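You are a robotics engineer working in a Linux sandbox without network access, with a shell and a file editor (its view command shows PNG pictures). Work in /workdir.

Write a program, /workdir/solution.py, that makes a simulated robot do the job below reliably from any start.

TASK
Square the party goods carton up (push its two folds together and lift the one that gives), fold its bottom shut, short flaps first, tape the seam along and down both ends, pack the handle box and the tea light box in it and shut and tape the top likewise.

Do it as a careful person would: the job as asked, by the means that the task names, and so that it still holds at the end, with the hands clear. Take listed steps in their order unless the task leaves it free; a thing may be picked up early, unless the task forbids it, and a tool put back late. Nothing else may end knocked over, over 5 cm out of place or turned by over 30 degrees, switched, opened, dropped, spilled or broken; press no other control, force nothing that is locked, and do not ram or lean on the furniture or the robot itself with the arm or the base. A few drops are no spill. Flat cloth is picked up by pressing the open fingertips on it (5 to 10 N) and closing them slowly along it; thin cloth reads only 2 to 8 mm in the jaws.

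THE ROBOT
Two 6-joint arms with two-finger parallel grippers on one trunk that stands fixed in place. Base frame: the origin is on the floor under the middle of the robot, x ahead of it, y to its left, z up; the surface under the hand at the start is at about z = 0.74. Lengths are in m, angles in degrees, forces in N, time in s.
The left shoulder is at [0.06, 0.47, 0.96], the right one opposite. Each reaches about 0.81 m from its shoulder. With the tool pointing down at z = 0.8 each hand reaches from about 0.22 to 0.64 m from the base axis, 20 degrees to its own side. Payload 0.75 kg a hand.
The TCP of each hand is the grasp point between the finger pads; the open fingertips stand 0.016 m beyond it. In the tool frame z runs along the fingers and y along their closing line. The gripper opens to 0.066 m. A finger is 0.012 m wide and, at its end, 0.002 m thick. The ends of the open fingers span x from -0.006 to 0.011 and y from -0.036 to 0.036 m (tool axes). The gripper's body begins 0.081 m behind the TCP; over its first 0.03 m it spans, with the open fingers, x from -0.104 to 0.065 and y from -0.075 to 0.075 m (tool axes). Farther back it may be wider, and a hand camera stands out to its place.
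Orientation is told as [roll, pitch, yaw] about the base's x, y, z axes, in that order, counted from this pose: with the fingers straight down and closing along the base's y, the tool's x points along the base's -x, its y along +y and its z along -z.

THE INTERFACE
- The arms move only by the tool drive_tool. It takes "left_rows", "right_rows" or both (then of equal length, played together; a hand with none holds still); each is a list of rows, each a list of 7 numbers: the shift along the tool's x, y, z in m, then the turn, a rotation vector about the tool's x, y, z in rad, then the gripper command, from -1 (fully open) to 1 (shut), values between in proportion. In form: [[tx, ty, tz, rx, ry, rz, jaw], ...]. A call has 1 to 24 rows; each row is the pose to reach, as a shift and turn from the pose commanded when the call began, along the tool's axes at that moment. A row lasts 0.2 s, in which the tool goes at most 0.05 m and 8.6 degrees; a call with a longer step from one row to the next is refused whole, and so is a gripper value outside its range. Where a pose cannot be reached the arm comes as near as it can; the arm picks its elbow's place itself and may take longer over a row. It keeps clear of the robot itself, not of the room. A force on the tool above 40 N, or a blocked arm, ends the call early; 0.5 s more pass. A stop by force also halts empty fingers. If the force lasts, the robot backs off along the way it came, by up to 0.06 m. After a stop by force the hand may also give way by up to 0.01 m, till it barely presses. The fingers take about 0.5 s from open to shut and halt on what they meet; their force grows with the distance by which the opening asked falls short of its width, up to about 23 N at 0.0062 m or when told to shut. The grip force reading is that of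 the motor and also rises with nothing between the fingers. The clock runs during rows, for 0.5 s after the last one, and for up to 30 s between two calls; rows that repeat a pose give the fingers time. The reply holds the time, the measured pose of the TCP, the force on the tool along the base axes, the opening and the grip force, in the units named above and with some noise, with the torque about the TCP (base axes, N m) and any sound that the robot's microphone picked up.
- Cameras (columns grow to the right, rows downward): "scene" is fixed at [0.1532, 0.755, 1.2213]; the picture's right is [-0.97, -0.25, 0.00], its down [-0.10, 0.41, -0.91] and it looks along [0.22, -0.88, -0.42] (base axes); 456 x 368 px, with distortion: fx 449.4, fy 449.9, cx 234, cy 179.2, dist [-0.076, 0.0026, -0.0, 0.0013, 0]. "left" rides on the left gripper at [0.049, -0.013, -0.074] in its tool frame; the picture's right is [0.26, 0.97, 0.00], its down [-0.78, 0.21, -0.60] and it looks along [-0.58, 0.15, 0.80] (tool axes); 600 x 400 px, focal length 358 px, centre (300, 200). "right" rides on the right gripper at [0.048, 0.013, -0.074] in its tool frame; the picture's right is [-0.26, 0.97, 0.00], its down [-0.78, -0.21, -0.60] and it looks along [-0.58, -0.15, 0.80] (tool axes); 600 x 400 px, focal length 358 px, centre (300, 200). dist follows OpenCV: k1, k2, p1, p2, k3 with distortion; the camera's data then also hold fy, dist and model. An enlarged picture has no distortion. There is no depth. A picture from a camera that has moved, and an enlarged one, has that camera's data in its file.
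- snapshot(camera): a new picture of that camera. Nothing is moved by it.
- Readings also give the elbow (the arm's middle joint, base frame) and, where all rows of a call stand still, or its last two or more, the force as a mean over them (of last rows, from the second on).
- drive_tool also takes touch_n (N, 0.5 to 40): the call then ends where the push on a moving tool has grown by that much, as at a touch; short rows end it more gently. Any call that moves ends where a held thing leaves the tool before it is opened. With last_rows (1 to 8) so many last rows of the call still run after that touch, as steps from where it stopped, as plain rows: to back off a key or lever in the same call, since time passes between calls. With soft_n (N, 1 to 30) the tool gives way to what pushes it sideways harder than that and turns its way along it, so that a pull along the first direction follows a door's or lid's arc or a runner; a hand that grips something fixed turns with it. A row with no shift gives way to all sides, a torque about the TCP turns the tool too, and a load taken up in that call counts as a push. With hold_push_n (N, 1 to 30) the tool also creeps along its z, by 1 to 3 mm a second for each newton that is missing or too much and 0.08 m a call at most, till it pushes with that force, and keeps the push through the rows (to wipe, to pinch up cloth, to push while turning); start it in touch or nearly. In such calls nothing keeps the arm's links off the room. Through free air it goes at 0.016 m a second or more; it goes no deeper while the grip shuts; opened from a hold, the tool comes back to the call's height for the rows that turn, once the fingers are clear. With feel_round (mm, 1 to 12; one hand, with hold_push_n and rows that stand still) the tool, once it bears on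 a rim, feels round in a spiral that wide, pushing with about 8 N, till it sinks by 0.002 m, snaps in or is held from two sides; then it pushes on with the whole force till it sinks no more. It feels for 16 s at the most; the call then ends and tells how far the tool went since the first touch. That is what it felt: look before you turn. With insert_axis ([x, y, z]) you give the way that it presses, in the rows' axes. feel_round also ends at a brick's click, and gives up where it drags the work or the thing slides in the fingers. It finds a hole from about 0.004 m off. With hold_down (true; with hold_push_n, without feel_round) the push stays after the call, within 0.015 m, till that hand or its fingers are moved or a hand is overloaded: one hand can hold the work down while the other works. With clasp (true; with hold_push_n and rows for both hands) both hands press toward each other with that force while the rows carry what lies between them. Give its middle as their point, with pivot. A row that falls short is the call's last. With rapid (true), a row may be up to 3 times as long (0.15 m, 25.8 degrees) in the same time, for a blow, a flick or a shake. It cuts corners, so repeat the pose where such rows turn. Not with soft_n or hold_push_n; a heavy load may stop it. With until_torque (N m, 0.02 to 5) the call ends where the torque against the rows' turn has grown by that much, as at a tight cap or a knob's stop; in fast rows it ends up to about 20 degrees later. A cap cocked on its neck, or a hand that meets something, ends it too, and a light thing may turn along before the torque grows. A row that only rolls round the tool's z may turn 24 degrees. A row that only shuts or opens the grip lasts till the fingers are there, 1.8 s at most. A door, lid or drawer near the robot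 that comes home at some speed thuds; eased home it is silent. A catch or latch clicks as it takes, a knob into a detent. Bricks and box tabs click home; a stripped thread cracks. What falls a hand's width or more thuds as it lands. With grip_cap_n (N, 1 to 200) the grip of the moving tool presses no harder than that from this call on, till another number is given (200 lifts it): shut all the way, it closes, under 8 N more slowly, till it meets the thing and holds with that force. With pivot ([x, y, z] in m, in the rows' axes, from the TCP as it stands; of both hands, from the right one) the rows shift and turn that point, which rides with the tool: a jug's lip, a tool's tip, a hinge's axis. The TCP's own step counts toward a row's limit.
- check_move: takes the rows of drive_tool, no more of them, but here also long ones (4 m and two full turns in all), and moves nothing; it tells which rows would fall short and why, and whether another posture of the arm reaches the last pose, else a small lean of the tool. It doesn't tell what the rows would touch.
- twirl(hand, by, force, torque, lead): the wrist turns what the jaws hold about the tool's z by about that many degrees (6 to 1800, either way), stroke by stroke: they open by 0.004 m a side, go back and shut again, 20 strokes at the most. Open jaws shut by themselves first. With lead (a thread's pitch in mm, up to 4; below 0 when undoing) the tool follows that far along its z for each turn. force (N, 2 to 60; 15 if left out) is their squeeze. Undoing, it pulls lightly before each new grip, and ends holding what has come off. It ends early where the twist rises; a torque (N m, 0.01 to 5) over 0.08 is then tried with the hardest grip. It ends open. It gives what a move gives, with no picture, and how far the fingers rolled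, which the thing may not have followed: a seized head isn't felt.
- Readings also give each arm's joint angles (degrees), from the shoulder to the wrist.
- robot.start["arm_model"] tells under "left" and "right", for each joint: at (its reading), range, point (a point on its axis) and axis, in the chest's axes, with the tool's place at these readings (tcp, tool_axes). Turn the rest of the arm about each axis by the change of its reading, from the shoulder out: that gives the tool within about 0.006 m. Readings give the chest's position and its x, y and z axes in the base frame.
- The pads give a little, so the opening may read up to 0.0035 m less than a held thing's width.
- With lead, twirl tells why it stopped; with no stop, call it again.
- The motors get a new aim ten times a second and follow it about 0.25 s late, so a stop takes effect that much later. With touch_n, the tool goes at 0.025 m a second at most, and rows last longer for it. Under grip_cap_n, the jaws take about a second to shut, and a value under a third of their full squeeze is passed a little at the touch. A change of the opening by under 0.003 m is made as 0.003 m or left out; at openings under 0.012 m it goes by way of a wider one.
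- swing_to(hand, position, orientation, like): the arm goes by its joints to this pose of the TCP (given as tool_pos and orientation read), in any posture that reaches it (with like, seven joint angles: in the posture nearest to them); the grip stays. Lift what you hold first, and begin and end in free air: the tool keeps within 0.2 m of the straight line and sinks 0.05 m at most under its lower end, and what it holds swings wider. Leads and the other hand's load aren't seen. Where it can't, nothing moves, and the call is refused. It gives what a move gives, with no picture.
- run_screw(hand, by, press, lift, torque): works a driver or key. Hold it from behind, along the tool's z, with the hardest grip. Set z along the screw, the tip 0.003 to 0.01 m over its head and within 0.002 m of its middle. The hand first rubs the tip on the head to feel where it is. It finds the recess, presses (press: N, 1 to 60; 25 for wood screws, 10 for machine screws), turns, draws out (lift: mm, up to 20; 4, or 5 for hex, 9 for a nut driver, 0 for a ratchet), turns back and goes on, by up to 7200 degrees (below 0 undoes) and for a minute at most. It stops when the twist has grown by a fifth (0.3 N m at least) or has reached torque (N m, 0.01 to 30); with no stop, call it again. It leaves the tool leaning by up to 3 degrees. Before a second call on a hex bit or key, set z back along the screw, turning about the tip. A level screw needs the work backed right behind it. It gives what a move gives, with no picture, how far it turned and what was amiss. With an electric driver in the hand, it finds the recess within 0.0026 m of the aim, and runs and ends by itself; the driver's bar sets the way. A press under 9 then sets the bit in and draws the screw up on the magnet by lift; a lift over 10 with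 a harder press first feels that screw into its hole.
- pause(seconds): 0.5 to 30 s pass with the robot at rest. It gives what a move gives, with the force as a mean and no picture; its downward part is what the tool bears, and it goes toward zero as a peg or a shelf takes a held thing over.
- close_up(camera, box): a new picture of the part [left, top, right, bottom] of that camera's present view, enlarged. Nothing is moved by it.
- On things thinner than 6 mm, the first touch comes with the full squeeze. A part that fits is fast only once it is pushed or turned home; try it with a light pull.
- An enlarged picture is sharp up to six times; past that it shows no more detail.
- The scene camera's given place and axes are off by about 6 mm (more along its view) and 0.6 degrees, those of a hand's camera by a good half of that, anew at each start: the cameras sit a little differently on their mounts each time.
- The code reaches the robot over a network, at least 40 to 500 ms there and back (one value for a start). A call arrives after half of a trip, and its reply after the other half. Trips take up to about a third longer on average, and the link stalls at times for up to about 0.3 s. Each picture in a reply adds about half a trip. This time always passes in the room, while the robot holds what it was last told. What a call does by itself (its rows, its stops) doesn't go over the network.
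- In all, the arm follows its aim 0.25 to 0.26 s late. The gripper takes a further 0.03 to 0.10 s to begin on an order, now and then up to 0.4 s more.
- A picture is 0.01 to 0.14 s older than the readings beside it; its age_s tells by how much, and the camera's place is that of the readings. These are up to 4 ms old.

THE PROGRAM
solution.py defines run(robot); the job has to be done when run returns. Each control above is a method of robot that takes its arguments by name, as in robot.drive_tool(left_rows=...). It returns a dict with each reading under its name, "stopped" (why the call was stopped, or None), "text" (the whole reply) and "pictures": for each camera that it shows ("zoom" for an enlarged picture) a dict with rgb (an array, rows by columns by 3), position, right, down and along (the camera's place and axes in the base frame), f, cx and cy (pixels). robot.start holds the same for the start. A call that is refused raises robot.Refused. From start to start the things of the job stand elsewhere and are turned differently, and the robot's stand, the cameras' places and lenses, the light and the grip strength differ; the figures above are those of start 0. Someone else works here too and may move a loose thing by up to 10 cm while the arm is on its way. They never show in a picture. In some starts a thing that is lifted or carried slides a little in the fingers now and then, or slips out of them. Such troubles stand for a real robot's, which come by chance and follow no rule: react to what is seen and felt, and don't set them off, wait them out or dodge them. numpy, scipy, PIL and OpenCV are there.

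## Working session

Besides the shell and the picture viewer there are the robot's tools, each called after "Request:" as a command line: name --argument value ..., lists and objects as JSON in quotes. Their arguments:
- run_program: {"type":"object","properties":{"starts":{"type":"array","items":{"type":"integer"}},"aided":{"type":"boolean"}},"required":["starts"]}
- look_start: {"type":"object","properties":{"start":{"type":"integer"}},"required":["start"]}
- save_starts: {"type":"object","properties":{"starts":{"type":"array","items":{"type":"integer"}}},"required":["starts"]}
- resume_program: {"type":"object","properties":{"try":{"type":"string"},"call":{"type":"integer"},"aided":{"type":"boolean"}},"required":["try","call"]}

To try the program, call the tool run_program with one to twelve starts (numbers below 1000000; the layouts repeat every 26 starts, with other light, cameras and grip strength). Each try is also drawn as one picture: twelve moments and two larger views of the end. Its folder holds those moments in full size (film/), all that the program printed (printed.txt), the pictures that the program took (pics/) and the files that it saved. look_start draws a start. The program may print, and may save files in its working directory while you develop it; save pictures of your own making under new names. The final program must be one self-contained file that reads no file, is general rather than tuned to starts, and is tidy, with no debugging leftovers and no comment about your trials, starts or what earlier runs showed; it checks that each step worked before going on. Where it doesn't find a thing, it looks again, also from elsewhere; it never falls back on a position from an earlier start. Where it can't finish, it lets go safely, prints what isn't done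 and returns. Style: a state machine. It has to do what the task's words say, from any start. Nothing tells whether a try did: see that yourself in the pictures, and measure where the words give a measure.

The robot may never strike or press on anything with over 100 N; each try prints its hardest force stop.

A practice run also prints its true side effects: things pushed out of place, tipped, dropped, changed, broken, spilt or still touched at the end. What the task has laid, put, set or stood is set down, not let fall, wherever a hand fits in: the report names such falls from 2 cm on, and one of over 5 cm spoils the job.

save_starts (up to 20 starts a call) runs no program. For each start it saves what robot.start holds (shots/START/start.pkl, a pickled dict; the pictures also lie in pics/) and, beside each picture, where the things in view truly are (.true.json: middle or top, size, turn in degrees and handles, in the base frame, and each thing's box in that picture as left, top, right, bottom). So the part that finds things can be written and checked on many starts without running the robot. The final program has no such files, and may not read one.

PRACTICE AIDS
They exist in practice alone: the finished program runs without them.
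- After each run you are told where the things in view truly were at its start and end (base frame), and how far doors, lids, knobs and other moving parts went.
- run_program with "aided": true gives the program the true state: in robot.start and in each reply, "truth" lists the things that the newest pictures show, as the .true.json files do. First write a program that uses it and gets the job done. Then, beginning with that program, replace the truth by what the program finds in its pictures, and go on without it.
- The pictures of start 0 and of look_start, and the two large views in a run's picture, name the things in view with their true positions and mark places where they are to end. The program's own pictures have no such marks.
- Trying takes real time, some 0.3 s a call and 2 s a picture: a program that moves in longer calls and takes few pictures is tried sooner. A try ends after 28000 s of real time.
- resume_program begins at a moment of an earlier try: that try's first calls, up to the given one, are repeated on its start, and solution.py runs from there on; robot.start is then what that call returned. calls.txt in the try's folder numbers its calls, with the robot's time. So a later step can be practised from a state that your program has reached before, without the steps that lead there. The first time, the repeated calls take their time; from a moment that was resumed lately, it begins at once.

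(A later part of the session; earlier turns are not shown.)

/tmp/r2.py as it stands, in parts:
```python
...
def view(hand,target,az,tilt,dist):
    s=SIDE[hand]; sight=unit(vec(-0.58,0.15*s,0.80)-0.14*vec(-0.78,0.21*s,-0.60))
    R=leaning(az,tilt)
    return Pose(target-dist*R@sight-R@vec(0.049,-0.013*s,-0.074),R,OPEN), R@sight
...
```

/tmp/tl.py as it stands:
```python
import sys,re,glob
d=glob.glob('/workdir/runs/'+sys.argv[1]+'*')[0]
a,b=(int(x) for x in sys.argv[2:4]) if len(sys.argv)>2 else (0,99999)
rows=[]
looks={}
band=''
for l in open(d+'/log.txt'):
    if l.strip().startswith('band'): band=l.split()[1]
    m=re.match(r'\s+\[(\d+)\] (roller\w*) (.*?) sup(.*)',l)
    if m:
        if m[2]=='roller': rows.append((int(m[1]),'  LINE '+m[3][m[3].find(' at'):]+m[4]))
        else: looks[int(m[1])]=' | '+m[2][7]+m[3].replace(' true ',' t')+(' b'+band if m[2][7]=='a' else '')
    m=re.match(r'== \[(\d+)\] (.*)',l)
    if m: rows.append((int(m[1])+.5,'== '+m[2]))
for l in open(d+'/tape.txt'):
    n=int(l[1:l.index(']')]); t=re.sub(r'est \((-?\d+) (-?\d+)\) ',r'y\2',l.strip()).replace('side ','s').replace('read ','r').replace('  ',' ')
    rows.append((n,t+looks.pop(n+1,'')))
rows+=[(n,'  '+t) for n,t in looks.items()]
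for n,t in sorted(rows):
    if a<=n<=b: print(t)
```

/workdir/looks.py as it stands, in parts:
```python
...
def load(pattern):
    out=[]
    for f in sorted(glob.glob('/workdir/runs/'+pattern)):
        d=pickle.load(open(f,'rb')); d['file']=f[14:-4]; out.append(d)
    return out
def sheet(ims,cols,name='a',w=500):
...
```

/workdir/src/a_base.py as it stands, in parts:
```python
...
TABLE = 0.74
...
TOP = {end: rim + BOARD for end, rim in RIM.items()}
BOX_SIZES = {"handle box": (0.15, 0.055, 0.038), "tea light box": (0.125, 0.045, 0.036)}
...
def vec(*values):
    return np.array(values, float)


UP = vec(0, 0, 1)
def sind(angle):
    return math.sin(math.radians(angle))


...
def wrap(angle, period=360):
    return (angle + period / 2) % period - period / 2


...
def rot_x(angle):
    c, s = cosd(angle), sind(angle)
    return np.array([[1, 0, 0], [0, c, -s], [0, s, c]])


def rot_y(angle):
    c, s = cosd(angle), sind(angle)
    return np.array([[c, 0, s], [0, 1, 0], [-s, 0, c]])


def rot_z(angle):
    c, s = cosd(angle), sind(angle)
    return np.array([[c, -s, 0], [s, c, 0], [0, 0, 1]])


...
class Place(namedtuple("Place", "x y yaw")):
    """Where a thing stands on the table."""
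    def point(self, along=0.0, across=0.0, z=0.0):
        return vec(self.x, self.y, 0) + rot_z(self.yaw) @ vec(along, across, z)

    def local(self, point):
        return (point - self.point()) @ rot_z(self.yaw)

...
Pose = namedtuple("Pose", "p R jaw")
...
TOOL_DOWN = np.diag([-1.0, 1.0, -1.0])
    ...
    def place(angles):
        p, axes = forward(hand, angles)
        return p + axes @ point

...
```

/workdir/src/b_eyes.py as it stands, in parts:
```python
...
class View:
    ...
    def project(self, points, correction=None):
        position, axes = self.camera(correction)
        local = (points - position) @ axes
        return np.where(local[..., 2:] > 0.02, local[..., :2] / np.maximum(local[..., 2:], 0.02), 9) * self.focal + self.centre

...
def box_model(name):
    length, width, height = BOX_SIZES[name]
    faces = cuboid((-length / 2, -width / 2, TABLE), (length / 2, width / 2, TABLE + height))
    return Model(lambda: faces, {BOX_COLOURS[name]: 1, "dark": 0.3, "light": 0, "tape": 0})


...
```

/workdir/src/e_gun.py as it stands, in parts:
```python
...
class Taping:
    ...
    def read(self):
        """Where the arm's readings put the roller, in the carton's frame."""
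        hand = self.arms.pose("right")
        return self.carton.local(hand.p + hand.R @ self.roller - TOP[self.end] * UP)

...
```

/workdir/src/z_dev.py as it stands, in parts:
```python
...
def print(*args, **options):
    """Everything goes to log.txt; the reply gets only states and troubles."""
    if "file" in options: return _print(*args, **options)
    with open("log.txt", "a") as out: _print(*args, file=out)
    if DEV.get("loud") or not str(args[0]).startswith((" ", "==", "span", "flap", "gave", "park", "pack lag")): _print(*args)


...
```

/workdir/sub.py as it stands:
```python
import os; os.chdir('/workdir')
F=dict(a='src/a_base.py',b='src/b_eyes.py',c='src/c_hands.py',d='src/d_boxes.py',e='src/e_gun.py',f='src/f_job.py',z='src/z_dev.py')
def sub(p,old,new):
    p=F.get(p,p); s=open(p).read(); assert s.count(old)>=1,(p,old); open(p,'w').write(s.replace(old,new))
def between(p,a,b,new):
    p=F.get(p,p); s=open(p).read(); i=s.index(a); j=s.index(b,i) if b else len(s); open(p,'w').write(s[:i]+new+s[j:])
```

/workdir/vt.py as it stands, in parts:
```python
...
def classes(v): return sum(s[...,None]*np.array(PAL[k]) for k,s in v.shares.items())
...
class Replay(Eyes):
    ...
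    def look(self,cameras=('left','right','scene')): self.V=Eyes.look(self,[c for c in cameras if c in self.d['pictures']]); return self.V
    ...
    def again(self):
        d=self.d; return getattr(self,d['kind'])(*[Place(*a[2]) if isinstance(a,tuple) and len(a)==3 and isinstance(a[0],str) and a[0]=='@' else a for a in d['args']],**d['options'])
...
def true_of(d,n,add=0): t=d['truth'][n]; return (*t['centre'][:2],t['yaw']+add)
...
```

```bash
cd /workdir; cat vt.py; cat /tmp/p.py; cat looks.py; grep -v "^ *\(span\|flap\|band\|seam\)" runs/126_start29/log.txt | cut -c1-170 | head -30; ls shots | wc -l; ls shots | tr '\n' ' '
```

```text
import sys,time; sys.path.insert(0,'/workdir')
from looks import *
exec(open('/workdir/src/a_base.py').read()+open('/workdir/src/b_eyes.py').read())
np.set_printoptions(precision=3,suppress=True,linewidth=200)
def views_of(d,cams=('left','right','scene')):
    return [View(d['pictures'][c], vec(*d['hands'][c][0]) if c!='scene' else None) for c in cams if c in d['pictures']]
PAL=dict(mat=(0,160,0),card=(200,160,110),tape=(255,200,0),orange=(255,80,0),purple=(170,0,255),blue=(0,90,255),light=(255,255,255),dark=(40,40,40))
def classes(v): return sum(s[...,None]*np.array(PAL[k]) for k,s in v.shares.items())
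def overlay(v,model,values,corr,crop=True):
    faces=placed(model,values); edges=edge_spots(faces,np.ptp(faces[:, 0], axis=0).max()/60)
    keep,n,off,sharp=find_outline(v,v.evidence(model.colours),faces,edges,corr,6)
    px=v.project(spots(faces,edges[0][keep],edges[1][keep]),corr)
    im=cv2.resize(np.clip((v.rgb/255)**0.7*255,0,255).astype(np.uint8),None,fx=3,fy=3,interpolation=cv2.INTER_CUBIC)
    for p,o,s in zip(px,off,sharp):
        cv2.circle(im,tuple(int(x) for x in p*3+1.5),2,(0,255,255) if s and abs(o)<2.5 else (255,0,0) if abs(o)>=2.5 else (255,255,255),-1)
    if crop and len(px):
        c=(px.min(0)+px.max(0))/2*3; h=max(np.ptp(px,axis=0).max()*3*0.6,90)
        im=cv2.getRectSubPix(im,(int(2*h),int(1.6*h)),tuple(float(x) for x in c))
    return im
def true_standing(d,near):
    t=d['truth']
    if 'carton' not in d['fresh'] or 'carton back wall' not in d['fresh']: return None
    c=(vec(*t['carton']['centre'])+vec(*t['carton back wall']['centre']))/2
    return vec(c[0],c[1],near+wrap(t['carton']['yaw']-near,180))
class Replay(Eyes):
    def __init__(self,d):
        class A:
            def pose(s,h): return Pose(*d['hands'][h])
            def width(s,h): return d['hands'][h][2]
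            def call(s,tool,camera): return dict(pictures=d['pictures'])
        Eyes.__init__(self,A()); self.d=d; self.last=[]
        if 'mounts' in d: self.mounts=copy.deepcopy(d['mounts'])
        self.astride=d.get('astride')
    def look(self,cameras=('left','right','scene')): self.V=Eyes.look(self,[c for c in cameras if c in self.d['pictures']]); return self.V
    def locate(self,name,model,views,starts,slack=(0.03,0.03,12),least=0,**k):
        F=[fit(model,views,s,vec(*slack),**k) for s in starts]; i=int(np.argmax([f.support for f in F])); self.all=F
        self.last.append((model,views,starts[i],F[i])); return F[i]
    def again(self):
        d=self.d; return getattr(self,d['kind'])(*[Place(*a[2]) if isinstance(a,tuple) and len(a)==3 and isinstance(a[0],str) and a[0]=='@' else a for a in d['args']],**d['options'])
    def info(self,i=-1):
        m,V,s,f=self.last[i]
        return 'sup %.2f %s spr %s rot %s sw %s ds %s'%(f.support,[int(x) for x in f.edges],(f.spread[:3]*(1e3,1e3,1)).round(1),np.degrees(np.linalg.norm(f.corrections[:,:3],axis=1)).round(1),f.corrections[:,6].round(1),((f.values-s)[:3]*(1e3,1e3,1)).round(0))
    def pics(self,i=-1):
        m,V,s,f=self.last[i]; return [(overlay(v,m,f.values,c),self.d['file']) for v,c in zip(V,f.corrections)]
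def err(p,t,period=360): return '%5.1f %5.1f %5.1f'%((p[0]-t[0])*1e3,(p[1]-t[1])*1e3,wrap(p[2]-t[2],period))
def true_gun(d):
    if 'blue tape gun' not in d['truth']: return (0,0,0)
    g=d['truth']['blue tape gun']; return (*Place(*g["handles"][0][:2], g["yaw"]).point(0.13, 0.0265)[:2], g["yaw"])
def true_of(d,n,add=0): t=d['truth'][n]; return (*t['centre'][:2],t['yaw']+add)
def true_roller(d):
    g = d['truth']["blue tape gun"]; hand = Pose(*d['hands']['right'])
    h = vec(*g["handles"][0]); dd = unit(vec(*g["centre"]) - h)
    y = -unit(hand.R[:, 1] - dd * (hand.R[:, 1] @ dd)); a = math.degrees(math.atan2(0.017, 0.0935))
    return h + 0.235 * (dd * cosd(a) - y * sind(a)) - 0.0335 * (y * cosd(a) + dd * sind(a))
import sys; sys.path.insert(0,'/workdir')
exec(open('/workdir/vt.py').read())
import io,contextlib
ims=[]
for a in sys.argv[1:]:
    run,call=a.split('@')
    for d in load('%s*/look_%03d_*.pkl'%(run,int(call))):
        r=Replay(d)
        try:
            with contextlib.redirect_stdout(io.StringIO()): out=r.again()
        except Exception as e: out=repr(e)
        print(d['file'],[r.info(i) for i in range(len(r.last))],out)
        for i,(m,V,s,f) in enumerate(r.last):
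            if i==len(r.last)-1 or i==0:
                ims+=[(overlay(v,m,f.values,c,crop=False),d['file']) for v,c in list(zip(V,f.corrections))[:1 if len(r.last)>1 else 3]]
sheet(ims,3,w=600)
import glob,pickle,sys,numpy as np
from PIL import Image, ImageDraw
def load(pattern):
    out=[]
    for f in sorted(glob.glob('/workdir/runs/'+pattern)):
        d=pickle.load(open(f,'rb')); d['file']=f[14:-4]; out.append(d)
    return out
def sheet(ims,cols,name='a',w=500):
    ims=[(Image.fromarray(np.ascontiguousarray(i).astype(np.uint8)).convert('RGB'),t) for i,t in ims]
    ims=[(i.resize((w,int(i.height*w/i.width)),Image.LANCZOS),t) for i,t in ims]
    h=max(i.height for i,_ in ims)
    W=Image.new('RGB',(w*cols,h*((len(ims)+cols-1)//cols)))
    for k,(i,t) in enumerate(ims):
        ImageDraw.Draw(i).text((3,3),t,fill=(255,255,0)); W.paste(i,((k%cols)*w,(k//cols)*h))
    W.save('/workdir/view/%s.png'%name)
== [0] bottom survey t=0
   [3] gun (579 -631 32.6) sup 0.66
== [3] bottom make_room t=3
   [7] boxes h(363 133 50.6)err(6 3 -0.4) t(532 34 -0.7)err(-1 -3 0.3) sup 0.97 0.90
park handle box Place(x=np.float64(0.36345889530634845), y=np.float64(0.13299149033491467), yaw=np.float64(50.56309509787652)) Grasp(flip=0, pitch=10, roll=0, skew=0, off
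   [11] box_below h(354 123 51.3)err(-3 -7 0.3) sup 0.95 0.95
   [17] box_below h(353 127 51.5)err(-4 -3 0.5) sup 0.97 0.97
== [27] bottom make_room t=45
   [31] boxes h(376 224 -0.6)err(6 3 0.4) t(533 36 -0.6)err(0 -1 0.4) sup 0.93 0.91
park tea light box Place(x=np.float64(0.5331060771244727), y=np.float64(0.035647153153469266), yaw=np.float64(-0.6438703137191619)) Grasp(flip=0, pitch=40, roll=0, skew=0
   [36] box_below UNSEEN sup 0.00 0.00
make_room: the tea light box is not seen
== [36] bottom recover t=60
   left [0.5327 0.035  0.8852] [51.8, 49.3, 0.0, 54.7, -38.4, 56.0, 67.0] [-5.3, 7.4, 0.4] 0.066
   right [ 0.3422 -0.1613  1.0864] [43.6, 3.4, 0.0, 82.1, 8.5, 82.6, -36.6] [0.2, -0.5, 0.2] 0.066
== [41] bottom make_room t=70
   [45] boxes h(372 224 -0.0)err(2 3 1.0) t(533 35 -0.6)err(0 -2 0.4) sup 0.93 0.91
park tea light box Place(x=np.float64(0.5331798712096767), y=np.float64(0.03499226377095414), yaw=np.float64(-0.5878444611114492)) Grasp(flip=0, pitch=40, roll=0, skew=0,
   [49] box_below UNSEEN sup 0.00 0.00
make_room: the tea light box is not seen
== [49] bottom recover t=82
   left [0.5346 0.0353 0.8872] [51.7, 49.2, 0.0, 54.5, -38.3, 56.0, 66.8] [-8.6, 12.3, -0.6] 0.066
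   right [ 0.3419 -0.1607  1.089 ] [43.7, 3.2, 0.0, 81.8, 8.4, 82.8, -36.6] [-0.5, -0.6, 1.9] 0.066
== [53] bottom make_room t=91
   [57] boxes h(371 224 0.3)err(1 3 1.3) t(533 36 -0.7)err(0 -1 0.3) sup 0.94 0.91
park tea light box Place(x=np.float64(0.5332219007520332), y=np.float64(0.03568076354812234), yaw=np.float64(-0.6694567214912839)) Grasp(flip=0, pitch=40, roll=0, skew=0,
   [62] box_below UNSEEN sup 0.00 0.00
make_room: the tea light box is not seen
== [62] bottom recover t=104
   left [0.5347 0.0354 0.885 ] [51.5, 49.3, 0.0, 54.6, -37.9, 55.7, 66.7] [-2.3, 4.2, 0.1] 0.066
26
0 1 10 11 12 13 14 15 16 17 18 19 2 20 21 22 23 24 25 3 4 5 6 7 8 9 
```

```bash
cd /workdir; grep -n "box" runs/126_start39/log.txt | cut -c1-170 | head -40
```

```text
4:   [7] boxes h(366 169 -76.5)err(0 -9 0.5) t(584 275 -88.6)err(-2 0 1.4) sup 0.97 0.90
5:park handle box Place(x=np.float64(0.36627535930764654), y=np.float64(0.1691697072567324), yaw=np.float64(-76.46168815283849)) Grasp(flip=0, pitch=10, roll=0, skew=0, o
6:   [12] box_below h(364 176 -73.2)err(-2 -2 3.8) sup 0.93 0.93
7:   [15] box_below UNSEEN sup 0.31 0.00
8:make_room: the handle box is not seen
13:   [24] boxes h(459 188 -71.1)err(-3 -6 1.9) t(584 275 -88.7)err(-2 0 1.3) sup 0.98 0.90
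14:park handle box Place(x=np.float64(0.4591121923368939), y=np.float64(0.18758251771177623), yaw=np.float64(-71.10418548516941)) Grasp(flip=0, pitch=10, roll=0, skew=0, 
15:   [31] box_below h(463 192 -68.9)err(1 -2 4.1) sup 0.94 0.94
16:   [34] box_below h(464 193 -68.3)err(2 -1 4.7) sup 0.96 0.96
18:   [47] boxes h(363 307 -4.7)err(-1 -5 1.3) t(584 275 -88.7)err(-2 0 1.3) sup 0.93 0.91
19:park tea light box Place(x=np.float64(0.5837808511514442), y=np.float64(0.2752318326483311), yaw=np.float64(-88.67087878761447)) Grasp(flip=0, pitch=10, roll=0, skew=0
20:   [51] box_below t(584 269 -86.8)err(-2 -6 3.2) sup 0.96 0.96
21:   [57] box_below t(586 273 -85.8)err(-0 -2 4.2) sup 0.95 0.95
23:   [74] boxes h(363 306 -4.8)err(-1 -6 1.2) t(548 310 -3.5)err(-1 -5 1.5) sup 0.93 0.93
127:   [376] boxes h(364 305 -5.1)err(-0 -7 0.9) sup 0.96
128:   [379] box_below h(357 307 -1.2)err(-7 -5 4.8) sup 0.95 0.95
129:   [383] box_below h(342 309 -0.7)err(-22 -3 5.3) sup 0.64 0.72
130:   [386] box_below UNSEEN sup 0.64 0.73
131:pack: the handle box is not seen
140:   [402] boxes h(363 305 -5.0)err(-1 -7 1.0) sup 0.96
141:   [406] box_below h(358 308 -1.5)err(-6 -4 4.5) sup 0.95 0.95
142:   [409] box_below UNSEEN sup 0.72 0.80
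143:pack: the handle box is not seen
152:   [425] boxes h(363 306 -5.1)err(-1 -6 0.9) sup 0.96
153:   [430] box_below h(357 308 -1.6)err(-7 -4 4.4) sup 0.95 0.95
154:   [433] box_below UNSEEN sup 0.71 0.79
155:pack: the handle box is not seen
164:   [449] boxes h(363 305 -5.1)err(-1 -7 0.9) sup 0.96
165:   [452] box_below h(358 307 -1.4)err(-6 -5 4.6) sup 0.95 0.95
166:   [455] box_below UNSEEN sup 0.65 0.77
167:pack: the handle box is not seen
171:END top recover ['pack the handle box', 'pack the tea light box', 'fold the top shut', 'tape the top']
```

```bash
cd /workdir; python3 /tmp/p.py 126_start29@36 126_start39@379 126_start39@383 126_start39@409 126_start39@15 126_start39@12 | cut -c1-250; cat src/d_boxes.py
```

```text
126_start29/look_036_box_below ['sup 0.00 [0] spr [30. 30. 12.] rot [0.] sw [0.] ds [0. 0. 0.]'] Place(x=np.float64(0.4931060771244727), y=np.float64(-0.004352846846530735), yaw=np.float64(-12.643870313719162))
126_start39/look_379_box_below ['sup 0.95 [102] spr [7.8 6.2 3. ] rot [2.1] sw [0.1] ds [-2.  2. -2.]'] Place(x=np.float64(0.3570586124387186), y=np.float64(0.3070550228217075), yaw=np.float64(-1.248043925598567))
126_start39/look_383_box_below ['sup 0.72 [88] spr [7.8 5.3 2.9] rot [2.3] sw [0.1] ds [-15.   2.   1.]'] Place(x=np.float64(0.3417382262128117), y=np.float64(0.3086787823760397), yaw=np.float64(-0.7364922343813699))
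126_start39/look_409_box_below ['sup 0.80 [86] spr [30.   5.3  2.9] rot [1.6] sw [0.] ds [0. 1. 1.]'] Place(x=np.float64(0.3575452871189986), y=np.float64(0.3087818698886492), yaw=np.float64(-0.33714987510799466))
126_start39/look_015_box_below ['sup 0.31 [34] spr [8.1 8.3 4.1] rot [1.2] sw [-0.] ds [ 39. -10.   4.]'] Place(x=np.float64(0.44257191383626837), y=np.float64(0.20600955832950252), yaw=np.float64(-57.485377368467965))
126_start39/look_012_box_below ['sup 0.93 [98] spr [6.6 7.8 3. ] rot [3.] sw [0.1] ds [-2.  7.  3.]'] Place(x=np.float64(0.3639036729081121), y=np.float64(0.17595008938046353), yaw=np.float64(-73.23074734227845))


# ---------------------------------------------------------------------------- handling the boxes

Grasp = namedtuple("Grasp", "flip pitch roll skew offset")
PACKING_PITCH, PACKING_LEAN, DOUBT = 18, 22, 0.012
ANY_GRASP = sorted((Grasp(*choice) for choice in itertools.product(
    (0, 180), range(-40, 51, 10), range(-20, 21, 10), range(-20, 21, 10), (0, 0.02, -0.02, 0.04, -0.04))),
    key=lambda grasp: abs(grasp.pitch - 10) + 3 * abs(grasp.roll) + 4 * abs(grasp.skew) + 700 * abs(grasp.offset))
PACKING_GRASPS = [Grasp(flip, PACKING_PITCH, 0, 0, 0) for flip in (0, 180)]


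def grasp_pose(name, place, grasp, rise=0.0, jaw=OPEN):
    frame = rot_z(place.yaw + grasp.flip + grasp.skew) @ rot_x(grasp.roll)
    point = place.point(grasp.offset, 0, TABLE + BOX_SIZES[name][2] - 0.01)
    return Pose(point + rise * frame @ UP, frame @ rot_y(-grasp.pitch) @ TOOL_DOWN, jaw)


def clear_of_robot(pose):
    """Whether the gripper's body stays off the plate that the robot stands on."""
    body = pose.p + np.array(list(itertools.product((-0.104, 0.065), (-0.075, 0.075), (-0.081, -0.111)))) @ pose.R.T
    return not np.any((body[:, 0] < 0.18) & (body[:, 2] < 0.84))


def can_grasp(name, place, grasp, doubt=0.0):
    """Whether the left hand can take the box, even if it lies by doubt off its place and is turned a little."""
    if BOX_SIZES[name][1] / cosd(grasp.skew) + 0.012 * abs(sind(grasp.skew)) > 0.058:
        return False
    offsets = [(0, 0, 0)] + [doubt * vec(*heading(angle)[:2], turn) for angle in range(0, 360, 90)
                             for turn in (-300, 300) if doubt]
    paths = ([grasp_pose(name, Place(*(vec(*place) + offset)), grasp, rise) for rise in (0.1, 0)] for offset in offsets)
    return all(within_reach("left", *path) and clear_of_robot(path[-1]) for path in paths)


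def packing_grasp(name, place, doubt=0.0):
    return next((grasp for grasp in PACKING_GRASPS if can_grasp(name, place, grasp, doubt)), None)


def gap_between(outline, other):
    """The clear distance between two rectangles, below zero where they overlap."""
    gaps = []
    for one, two in ((outline, other), (other, outline)):
        for corner, neighbour in zip(one, np.roll(one, 1, axis=0)):
            gaps.append(((two - corner) @ unit(corner - neighbour)).min())
    return max(gaps)


class BoxWork:
    """The moves that the left hand makes with the boxes."""

    def __init__(self, arms, eyes):
        self.arms, self.eyes = arms, eyes
        self.name = self.taken_from = self.height = None

    def pick(self, name, place, grasp):
        """Takes a box, looking again on the way down, and notes the height that the hand reads at the grip."""
        arms = self.arms
        arms.swing(left=grasp_pose(name, place, grasp, 0.12))
        for rise in (0.12, 0.04):
            for _ in range(3):
                arms.move(left=grasp_pose(name, place, grasp, rise))
                trim = arms.settle(left=grasp_pose(name, place, grasp, rise))["left"]
                before, place = place, self.eyes.box_below(name, place)
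                if posture("left", grasp_pose(name, place, grasp)) is None:
                    raise Trouble(f"the {name} has moved out of reach")
                if before.distance(place) < 0.015:
                    break
        for rise in (0.03, 0):
            arms.move(left=shifted(grasp_pose(name, place, grasp, rise), trim), step=0.012)
            if rise:
                trim = arms.settle(left=grasp_pose(name, place, grasp, rise))["left"]
        if arms.pose("left").p[2] > grasp_pose(name, place, grasp).p[2] + 0.012:
            raise Trouble(f"a finger has landed on the {name}")
        arms.grip("left", SHUT, hold=5, grip_cap_n=14)
        self.name, self.taken_from, self.height = name, (place, grasp), arms.pose("left").p[2]
        arms.move(left=shifted(grasp_pose(name, place, grasp, 0.1, SHUT), trim), step=0.02)
        self.check_grip()

    def holds(self):
        return self.name is not None and 0.03 < self.arms.width("left") < BOX_SIZES[self.name][1] + 0.006

    def check_grip(self):
        if not self.holds():
            raise Dropped(f"the {self.name} is not in the hand")

    def release(self, jaw=OPEN):
        self.arms.grip("left", jaw)
        self.name = None

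    def put(self, place, grasp):
        """Sets the held box down on the table."""
        arms, name = self.arms, self.name
        arms.swing(left=grasp_pose(name, place, grasp, 0.1, SHUT), step=0.025, turn=6)
        arms.move(left=grasp_pose(name, place, grasp, 0.025, SHUT), step=0.02)
        self.check_grip()
        arms.move(left=shifted(arms.command["left"], (self.height - 0.005 - arms.pose("left").p[2]) * UP), step=0.008)
        self.release()
        arms.move(left=grasp_pose(name, place, grasp, 0.12), step=0.025)

    def set_down(self):
        """Puts a box that is still in the hand back where it was taken."""
        if self.holds():
            place, grasp = self.taken_from
            hand = self.arms.pose("left", SHUT)
            if hand.p[1] < place.y - 0.05:
                hand = shifted(hand, max(0, RIM_UPRIGHT + FLAP + 0.06 - hand.p[2]) * UP)
                self.arms.move(left=[hand, shifted(hand, vec(0, place.y - hand.p[1], 0))], step=0.02)
            self.put(place, grasp)
        self.name = None

    def pack(self, carton, lean):
        """Lowers the held box into the carton and sets it down with the hand at lean, which takes it to one side.

        The gripper's body is nearly as wide as the carton, so its ends pass the flaps' edges one after the other.
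        """
        arms, width = self.arms, BOX_SIZES[self.name][1]
        brim, floor = RIM_UPRIGHT + FLAP, self.height + 2 * BOARD + width / 2 * abs(sind(lean))
        ajar = jaw_for(min(width + 0.012, 0.066))

        def at(z, lean=PACKING_LEAN, across=0.0, jaw=SHUT):
            for more in range(10):
                axes = rot_z(carton.yaw + 180) @ rot_x(lean) @ rot_y(-PACKING_PITCH - more) @ TOOL_DOWN
                pose = Pose(vec(*(carton.point(0.018, across) + 0.09 * axes[:, 2])[:2], z), axes, jaw)
                if stretch("left", pose) < 0.59:
                    break
            return pose

        def lower(*path):
            arms.move(left=[shifted(pose, trim) for pose in path], step=0.012)
            lag = arms.pose("left").p[2] - path[-1].p[2]
            print("pack lag", round(lag, 4))
            if lag > 0.025:
                raise Trouble("the hand does not get into the carton")
            trim[2] -= np.clip(lag, -0.008, 0.008)

        over = at(brim + 0.06, across=0.018)
        arms.swing(left=shifted(over, 0.29 * heading(carton.yaw)), step=0.025, turn=6)
        arms.move(left=over, step=0.025)
        trim = arms.settle(left=over)["left"]
        self.check_grip()
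        lower(at(brim, across=0.018), at(brim - 0.025, across=-0.018))
        lower(at(brim - 0.068, across=-0.018))
        lower(at(brim - 0.072, across=0.018), at(brim - 0.118, across=0.018))
        lower(at(brim - 0.12), at(brim - 0.12, lean), at(floor + 0.025, lean))
        arms.move(left=shifted(arms.command["left"], (floor - 0.008 - arms.pose("left").p[2]) * UP), step=0.008)
        print("pack", self.name, arms.pose("left").p[2] - floor, carton.local(arms.pose("left").p))
        if arms.pose("left").p[2] > floor + 0.016:
            raise Trouble(f"the {self.name} does not come down on the carton's floor")
        self.release(ajar)
        arms.move(left=[shifted(at(brim - 0.11, side, jaw=ajar), trim) for side in (lean, PACKING_LEAN)]
                  + [at(brim + 0.06, jaw=OPEN)], step=0.02)

    def look_into(self, carton):
        sight, camera = unit(vec(-0.47, 0.12, 0.88)), vec(0.049, -0.013, -0.074)
        axes = leaning(carton.yaw, 32, 180)
        self.arms.swing(left=Pose(carton.point(z=TABLE) - axes @ (0.4 * sight + camera), axes, OPEN))
```

View /workdir/view/a.png

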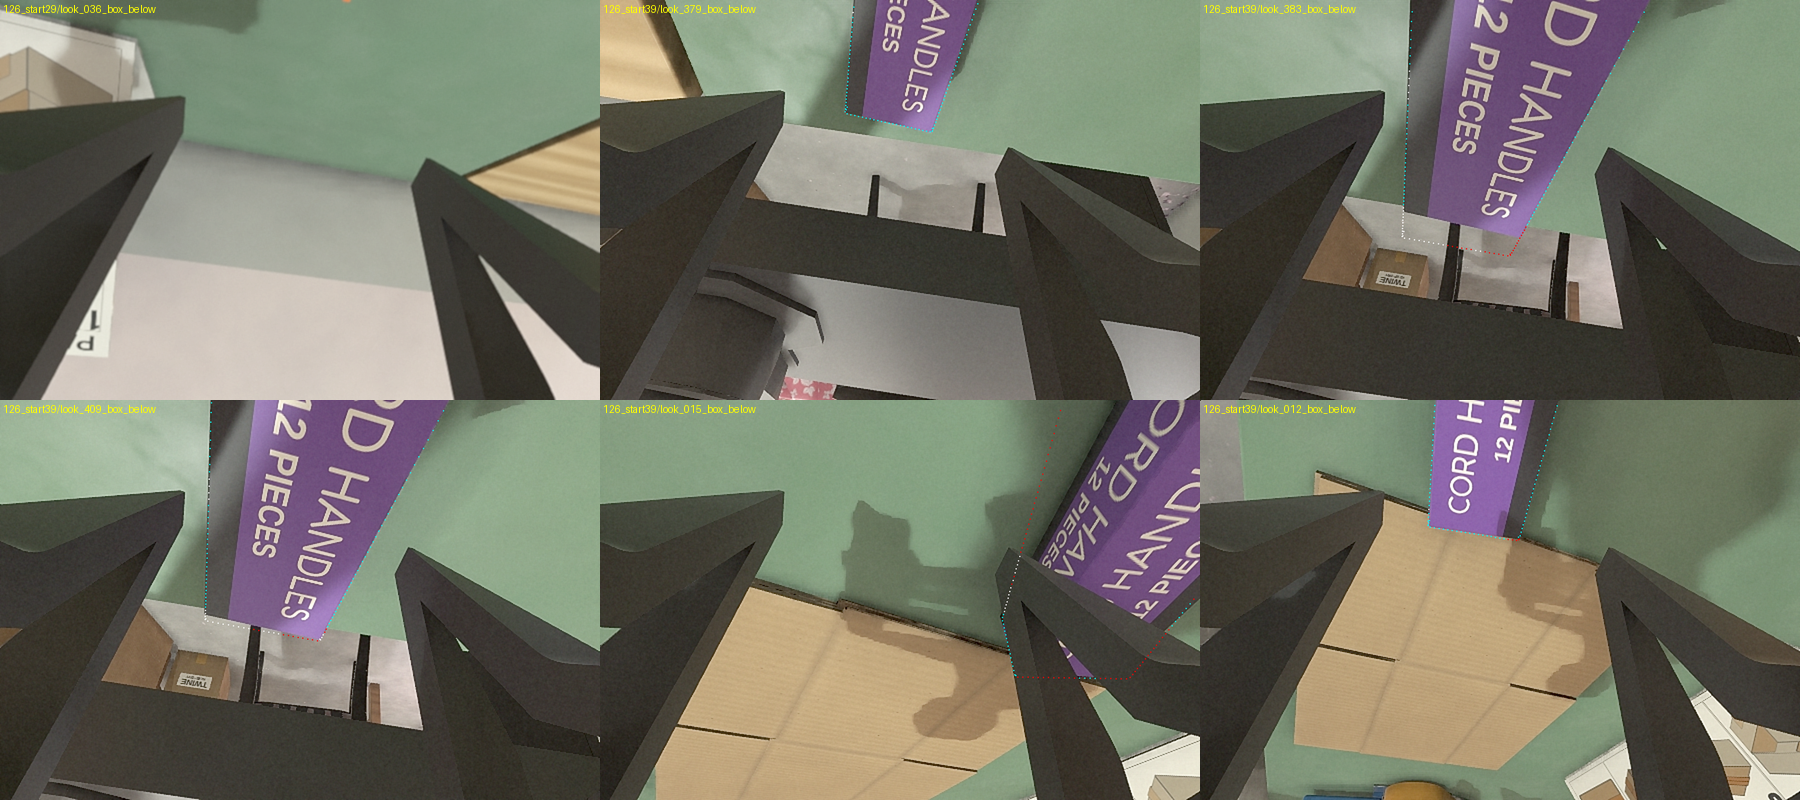

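```bash
cd /workdir; cat > /tmp/bx.py <<'EOF'
import sys; sys.path.insert(0,'/workdir')
exec(open('/workdir/vt.py').read())
import io,contextlib
D=load('11[38]_*/look_*_box*.pkl')+load('126_*/look_*_box*.pkl')
D=[d for d in D if d['kind']=='box_below']
print(len(D))
_bm=box_model
for light,dark in ((0,0.3),(-0.5,0.3),(-0.3,0.15)):
    def box_model(name):
        m=_bm(name); m.colours['light']=light; m.colours['dark']=dark; return m
    rows=[]
    for d in D:
        n=d['args'][0]
        if n not in d['truth']: continue
        r=Replay(d); p=r.again(); f=r.last[-1][3]; t=Place(*true_of(d,n)); e=t.local(p.point())[:2]*1e3
        rows.append((f.support,f.spread[:2].max()*1e3,*e,wrap(p.yaw-t.yaw,180),d['file']))
    A=np.array([r[:5] for r in rows]); ok=(A[:,0]>0.5)&(A[:,1]<15)
    print(light,dark,'ok',ok.sum(),len(A),'median sup',np.median(A[:,0]),'rms',np.sqrt((A[ok,2:]**2).mean(0)))
    for r in rows:
        if r[0]<0.8 or r[1]>15 or abs(r[2])>12 or abs(r[3])>8: print('   %.2f %.0f  %.0f %.0f %.1f %s'%r)
EOF
time python3 /tmp/bx.py
```

```text
134
0 0.3 ok 123 134 median sup 0.9536997342021778 rms [8.761 4.937 3.276]
   0.95 8  -1 15 1.9 118_start1/look_570_box_below
   0.93 8  -0 13 2.3 118_start1/look_576_box_below
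   0.94 7  6 17 2.9 118_start1/look_582_box_below
   0.95 8  5 -15 1.9 118_start1/look_618_box_below
   0.97 7  -2 -13 2.2 118_start1/look_621_box_below
   0.67 7  30 7 5.7 118_start13/look_356_box_below
   0.66 11  32 5 6.3 118_start13/look_359_box_below
   0.63 7  32 7 5.5 118_start13/look_382_box_below
   0.59 7  19 6 5.6 118_start13/look_406_box_below
   0.65 30  36 5 6.3 118_start13/look_410_box_below
   0.62 7  33 7 5.8 118_start13/look_433_box_below
   0.50 7  48 5 4.4 118_start13/look_436_box_below
   0.75 7  4 5 5.6 118_start13/look_459_box_below
   0.71 7  54 7 6.2 118_start13/look_462_box_below
   0.94 8  -3 -11 3.2 118_start2/look_561_box_below
   0.95 8  -0 8 -0.4 118_start21/look_037_box_below
   0.00 30  -39 -42 -11.6 126_start29/look_036_box_below
   0.00 30  -39 -43 -11.6 126_start29/look_049_box_below
   0.00 30  -39 -42 -11.7 126_start29/look_062_box_below
   0.67 13  -8 -6 1.0 126_start29/look_077_box_below
   0.00 30  -39 -42 -11.7 126_start29/look_090_box_below
   0.31 8  17 15 15.5 126_start39/look_015_box_below
   0.72 8  22 6 5.3 126_start39/look_383_box_below
   0.73 30  22 4 5.6 126_start39/look_386_box_below
   0.80 30  6 4 5.7 126_start39/look_409_box_below
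   0.79 30  6 4 5.5 126_start39/look_433_box_below
   0.77 30  6 4 5.5 126_start39/look_455_box_below
-0.5 0.3 ok 129 134 median sup 0.9541284403669725 rms [6.079 4.719 3.423]
   0.95 8  -1 15 1.9 118_start1/look_570_box_below
   0.93 8  -0 13 2.3 118_start1/look_576_box_below
   0.94 7  6 16 2.9 118_start1/look_582_box_below
   0.95 8  5 -15 1.9 118_start1/look_618_box_below
   0.97 7  -2 -13 2.2 118_start1/look_621_box_below
   0.80 6  3 4 5.6 118_start13/look_406_box_below
   0.53 8  55 7 6.1 118_start13/look_436_box_below
   0.94 8  -3 -11 3.2 118_start2/look_561_box_below
   0.95 8  -0 8 -0.4 118_start21/look_037_box_below
   0.00 30  -39 -42 -11.6 126_start29/look_036_box_below
   0.00 30  -39 -43 -11.6 126_start29/look_049_box_below
   0.00 30  -39 -42 -11.7 126_start29/look_062_box_below
   0.67 13  -8 -6 1.0 126_start29/look_077_box_below
   0.00 30  -39 -42 -11.7 126_start29/look_090_box_below
   0.31 8  16 14 15.0 126_start39/look_015_box_below
-0.3 0.15 ok 129 134 median sup 0.9324200913242009 rms [5.491 4.702 3.483]
   0.92 8  21 -4 -1.7 113_start14/look_038_box_below
   0.93 8  -12 2 1.2 118_start1/look_017_box_below
   0.93 8  -0 14 1.8 118_start1/look_570_box_below
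   0.90 9  -1 15 1.8 118_start1/look_576_box_below
   0.92 7  8 17 3.8 118_start1/look_582_box_below
   0.92 8  6 -15 2.5 118_start1/look_618_box_below
   0.94 8  0 -12 2.5 118_start1/look_621_box_below
   0.74 7  8 4 6.4 118_start13/look_406_box_below
   0.75 7  4 4 5.9 118_start13/look_433_box_below
   0.76 7  5 4 6.0 118_start13/look_459_box_below
   0.91 8  19 -7 4.1 118_start2/look_037_box_below
   0.93 8  -2 -10 3.1 118_start2/look_561_box_below
   0.94 9  -2 8 -0.7 118_start21/look_037_box_below
   0.93 9  -12 6 -0.0 118_start22/look_047_box_below
   0.00 30  -39 -42 -11.6 126_start29/look_036_box_below
   0.00 30  -39 -43 -11.6 126_start29/look_049_box_below
   0.00 30  -39 -42 -11.7 126_start29/look_062_box_below
   0.67 13  -8 -6 1.0 126_start29/look_077_box_below
   0.00 30  -39 -42 -11.7 126_start29/look_090_box_below
   0.34 9  4 -7 7.7 126_start39/look_015_box_below
   0.77 7  5 3 5.7 126_start39/look_433_box_below
real	0m57.769s
user	0m54.922s
sys	0m2.983s
```

```bash
cd /workdir; python3 /tmp/tl.py 126_start26 | cut -c1-150 | sed -n 1,26p; grep -n -A3 -B3 "UNSEEN" runs/126_start26/log.txt runs/126_start48/log.txt runs/126_start33/log.txt | grep "roller" | grep UNSEEN | cut -c1-100 | tr '\n' ' '
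```

```text
== bottom survey t=0
== bottom make_room t=3
== bottom make_room t=37
== bottom recover t=60
== bottom make_room t=69
== bottom make_room t=98
== bottom place_blank t=102
== bottom place_blank t=120
== bottom place_blank t=134
== bottom square_up t=137
== bottom stand_up t=181
== bottom check_standing t=212
== bottom break_short_flaps t=217
== bottom break_short_flaps t=242
== bottom crease_short_flaps t=246
== bottom check_short_flaps t=269
== bottom turn_for_taping t=274
== bottom turn_for_taping t=292
== bottom turn_for_taping t=318
== bottom fold_long_flaps t=323
== bottom take_gun t=349
== bottom tape_far_end t=395
  LINE  at (-174 11 979) hand (95 24 211) 0.54 0.89
  LINE  at (-158 -2 982) hand (92 27 208) 0.57 0.87
[242] (-166 25 11) s-5 r(-164 0 22) y0 T-0.06 w21.7
[243] (-156 -54 3) s-5 r(-158 -1 -53) y-1 T-0.28 w21.7 | a(-158 1) b1.59
runs/126_start26/log.txt:86:   [266] roller_ahead UNSEEN sup  runs/126_start26/log.txt:88:   [268] roller_ahead UNSEEN sup  runs/126_start26/log.txt:90:   [270] roller_ahead UNSEEN sup  runs/126_start26/log.txt:128:   [352] roller_ahead UNSEEN sup  runs/126_start26/log.txt:239:   [724] roller_ahead UNSEEN sup  runs/126_start26/log.txt:241:   [726] roller_ahead UNSEEN sup  runs/126_start26/log.txt:243:   [728] roller_ahead UNSEEN sup  runs/126_start26/log.txt:279:   [812] roller_ahead UNSEEN sup  runs/126_start26/log.txt:281:   [814] roller_ahead UNSEEN sup  runs/126_start26/log.txt:283:   [816] roller_ahead UNSEEN sup  runs/126_start26/log.txt:317:   [897] roller_ahead UNSEEN sup  runs/126_start26/log.txt:319:   [899] roller_ahead UNSEEN sup  runs/126_start26/log.txt:321:   [901] roller_ahead UNSEEN sup  runs/126_start48/log.txt:103:   [299] roller_ahead UNSEEN sup  runs/126_start48/log.txt:105:   [301] roller_ahead UNSEEN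 sup  runs/126_start48/log.txt:107:   [303] roller_ahead UNSEEN sup  runs/126_start48/log.txt:143:   [383] roller_ahead UNSEEN sup  runs/126_start48/log.txt:145:   [385] roller_ahead UNSEEN sup  runs/126_start48/log.txt:147:   [387] roller_ahead UNSEEN sup  runs/126_start48/log.txt:183:   [468] roller_ahead UNSEEN sup  runs/126_start48/log.txt:185:   [470] roller_ahead UNSEEN sup  runs/126_start48/log.txt:187:   [472] roller_ahead UNSEEN sup  runs/126_start33/log.txt:199:   [611] roller_ahead UNSEEN sup  runs/126_start33/log.txt:201:   [616] roller_ahead UNSEEN sup  runs/126_start33/log.txt:203:   [618] roller_ahead UNSEEN sup  runs/126_start33/log.txt:238:   [703] roller_ahead UNSEEN sup  
```

```bash
cd /workdir; python3 - <<'EOF'
from sub import *
sub('b', '"dark": 0.3, "light": 0, "tape": 0})', '"dark": 0.3, "light": -0.5, "tape": 0})')
sub('d', '''    frame = rot_z(place.yaw + grasp.flip + grasp.skew) @ rot_x(grasp.roll)
    point = place.point(grasp.offset, 0, TABLE + BOX_SIZES[name][2] - 0.01)
    return Pose(point + rise * frame @ UP, frame @ rot_y(-grasp.pitch) @ TOOL_DOWN, jaw)
''', '''    """The hand at a box or over it; a hand that is pitched far stands back, so that its camera sees the box."""
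    frame = rot_z(place.yaw + grasp.flip + grasp.skew) @ rot_x(grasp.roll)
    point = place.point(grasp.offset, 0, TABLE + BOX_SIZES[name][2] - 0.01)
    back = max(0.0, rise - 0.03) * sind(max(0, grasp.pitch - 5))
    return Pose(point + frame @ vec(-back, 0, rise), frame @ rot_y(-grasp.pitch) @ TOOL_DOWN, jaw)
''')
EOF
python3 /tmp/tl.py 126_start26 243 272| cut -c1-150; python3 /tmp/tl.py 126_start48 270 305| cut -c1-150
python3 - <<'EOF'
import sys; sys.path.insert(0,'/workdir')
from looks import *
ims=[]
for p in ('126_start26/look_26[246]_*','126_start48/look_29[579]_*'):
    for d in load(p): ims.append((d['pictures']['left']['rgb'],d['file']))
sheet(ims,3,w=600)
EOF
```

```text
[243] (-156 -54 3) s-5 r(-158 -1 -53) y-1 T-0.28 w21.7 | a(-158 1) b1.59
[245] (-102 -54 -5) s-19 r(-124 -4 -55) y-2 T0.85 w21.7 rip | a(-136 -4) b1.60
[247] (-102 -38 -3) s-16 r(-122 -2 -55) y-2 T0.77 w21.7 | a(-136 -3) b1.60
[249] (-102 -22 0) s-13 r(-122 -1 -35) y-2 T0.43 w21.7 | a(-136 -6) b1.29
[251] (-97 -22 0) s-9 r(-119 4 -34) y-1 T0.54 w21.7 | a(-136 -1) b1.32
[253] (-94 -9 3) s-8 r(-118 6 -21) y1 T0.59 w22.0 rip | a(-136 2) b1.46
[255] (-92 1 6) s-9 r(-116 4 -10) y-0 T0.55 w22.0 rip
[256] (-92 8 8) s-9 r(-116 5 -2) y0 T0.66 w22.0
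[257] (-92 15 9) s-9 r(-110 2 6) y-3 T0.36 w22.0 rip
[258] (-92 22 10) s-9 r(-99 -2 11) y-7 T0.21 w22.0
[259] (-92 29 12) s-9 r(-91 -7 16) y-11 T-0.34 w21.7
[260] (-110 14 12) s-6 r(-108 -2 30) y-6 T-0.14 w21.7 | a(-108 -2) b1.53
[262] (-110 20 17) s-6 r(-108 -4 25) y-5 T-0.43 w21.7
[263] (-110 18 17) s-4 r(-107 -3 23) y-3 T-0.45 w21.7
[264] (-98 4 17) s-4 r(-98 -2 13) y-2 T-0.32 w21.7
[265] (-82 -10 17) s-4 r(-93 -1 11) y-1 T0.27 w21.7 | aUNSEEN b0.24
[267] (-65 -16 18) s-4 r(-79 -2 10) y-2 T0.63 w21.7 rip | aUNSEEN b0.37
[269] (-48 -17 19) s-3 r(-63 -3 10) y-3 T0.66 w21.7 rip | aUNSEEN b0.45
== bottom recover t=426
[271] (-99 -9 3) s-10 r(-119 -1 -21) y-3 T0.67 w22.1 | a(-136 -2) b1.47
[273] (-97 1 6) s-8 r(-116 2 -10) y0 T0.48 w22.3 rip
[274] (-97 8 8) s-8 r(-116 2 -5) y0 T0.45 w22.3
[275] (-97 15 9) s-8 r(-111 1 2) y-1 T0.57 w22.3
[276] (-97 22 10) s-8 r(-102 -3 9) y-5 T0.16 w22.3
[277] (-166 25 11) s-7 r(-163 -5 32) y-7 T-0.15 w21.8
[278] (-156 -54 3) s-7 r(-154 -2 -57) y-4 T-0.22 w21.8 snap | a(-154 -0) b1.59
[280] (-102 -54 -5) s-8 r(-119 4 -48) y6 T0.94 w22.1 rip | a(-136 4) b1.56
[282] (-103 -38 -3) s-3 r(-119 8 -42) y9 T0.56 w22.1 | a(-136 7) b1.40
[284] (-100 -22 0) s-0 r(-118 10 -25) y8 T0.59 w22.1 | a(-136 6) b1.45
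[286] (-98 -9 3) s4 r(-116 15 -9) y11 T0.43 w22.3 | a(-136 12) b1.54
[288] (-93 -9 3) s3 r(-113 15 -9) y12 T0.61 w22.4 rip | a(-136 12) b1.53
[290] (-91 1 6) s3 r(-108 11 4) y8 T0.38 w22.4 rip
[291] (-91 8 8) s3 r(-105 10 8) y7 T0.39 w22.4
[292] (-91 15 9) s3 r(-93 6 13) y3 T-0.01 w21.9
[293] (-109 14 12) s-6 r(-106 -1 23) y-4 T-0.43 w21.8 | a(-106 -0) b1.10
[295] (-109 20 17) s-6 r(-107 -5 20) y-5 T-0.45 w21.8
[296] (-109 18 17) s-6 r(-107 -5 18) y-5 T-0.42 w21.8
[297] (-97 4 17) s-6 r(-104 -4 15) y-3 T0.07 w21.8
[298] (-81 -10 17) s-6 r(-95 -6 12) y-6 T0.57 w21.9 | aUNSEEN b0.16
[300] (-64 -12 18) s-3 r(-78 -4 8) y-3 T0.71 w22.3 | aUNSEEN b0.21
[302] (-47 -12 19) s-1 r(-62 -2 8) y-2 T0.73 w22.3 rip | aUNSEEN b0.39
== bottom recover t=628
```

View /workdir/view/a.png

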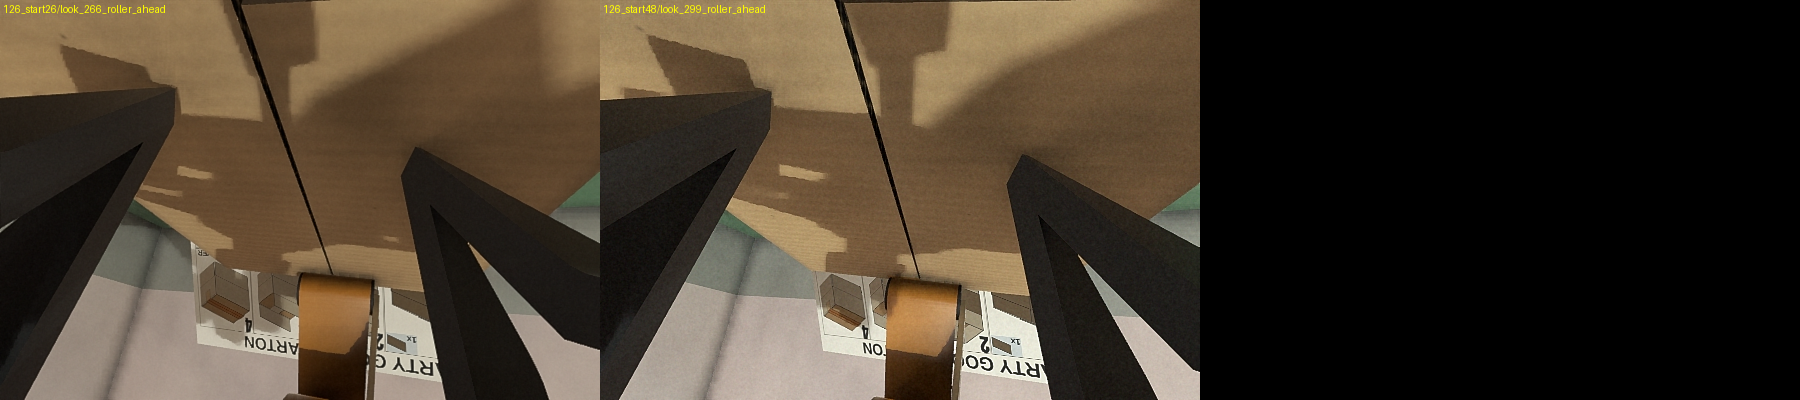

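```bash
cd /workdir; cat > /tmp/ra.py <<'EOF'
import sys; sys.path.insert(0,'/workdir')
exec(open('/workdir/vt.py').read())
ims=[]
for a in sys.argv[1:]:
    run,call=a.split('@')
    for d in load('%s*/look_%03d_*.pkl'%(run,int(call))):
        r=Replay(d); (view,)=r.look(('left',)); view.position,view.axes=r.astride
        carton=Place(*d['args'][0][2]); end,along=d['args'][1:]
        im=view.rgb.copy(); cl=classes(view).astype(np.uint8)
        for z in (0,0.018,0.03):
            for p in view.project(np.array([carton.point(along,y,TOP[end]+z) for y in np.arange(-0.07,0.071,0.005)])):
                for i in (im,cl): cv2.circle(i,(int(p[0]),int(p[1])),1,(0,255,255),-1)
        print(carton.local(view.position-TOP[end]*UP), view.rgb[300,335], view.rgb[330,335],view.rgb[380,335])
        ims+=[(im[200:,150:500],d['file']),(cl[200:,150:500],'')]
sheet(ims,4,w=450)
EOF
python3 /tmp/ra.py 126_start26@266 126_start48@299 126_start26@261 126_start33@611 126_start33@618 126_start26@270
```

```text
[ 0.159 -0.029  0.058] [165 113  65] [142  97  53] [34 15  2]
[ 0.157 -0.021  0.052] [172 118  63] [179 134  88] [39 21  2]
[ 0.159 -0.029  0.058] [97 60 20] [162 109  49] [108  68  23]
[ 0.151 -0.019  0.061] [139  99  57] [50 32 19] [40 19  0]
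[ 0.151 -0.019  0.061] [143  98  57] [72 50 31] [41 22  0]
[ 0.159 -0.029  0.058] [169 118  66] [147 103  60] [35 17  3]
```

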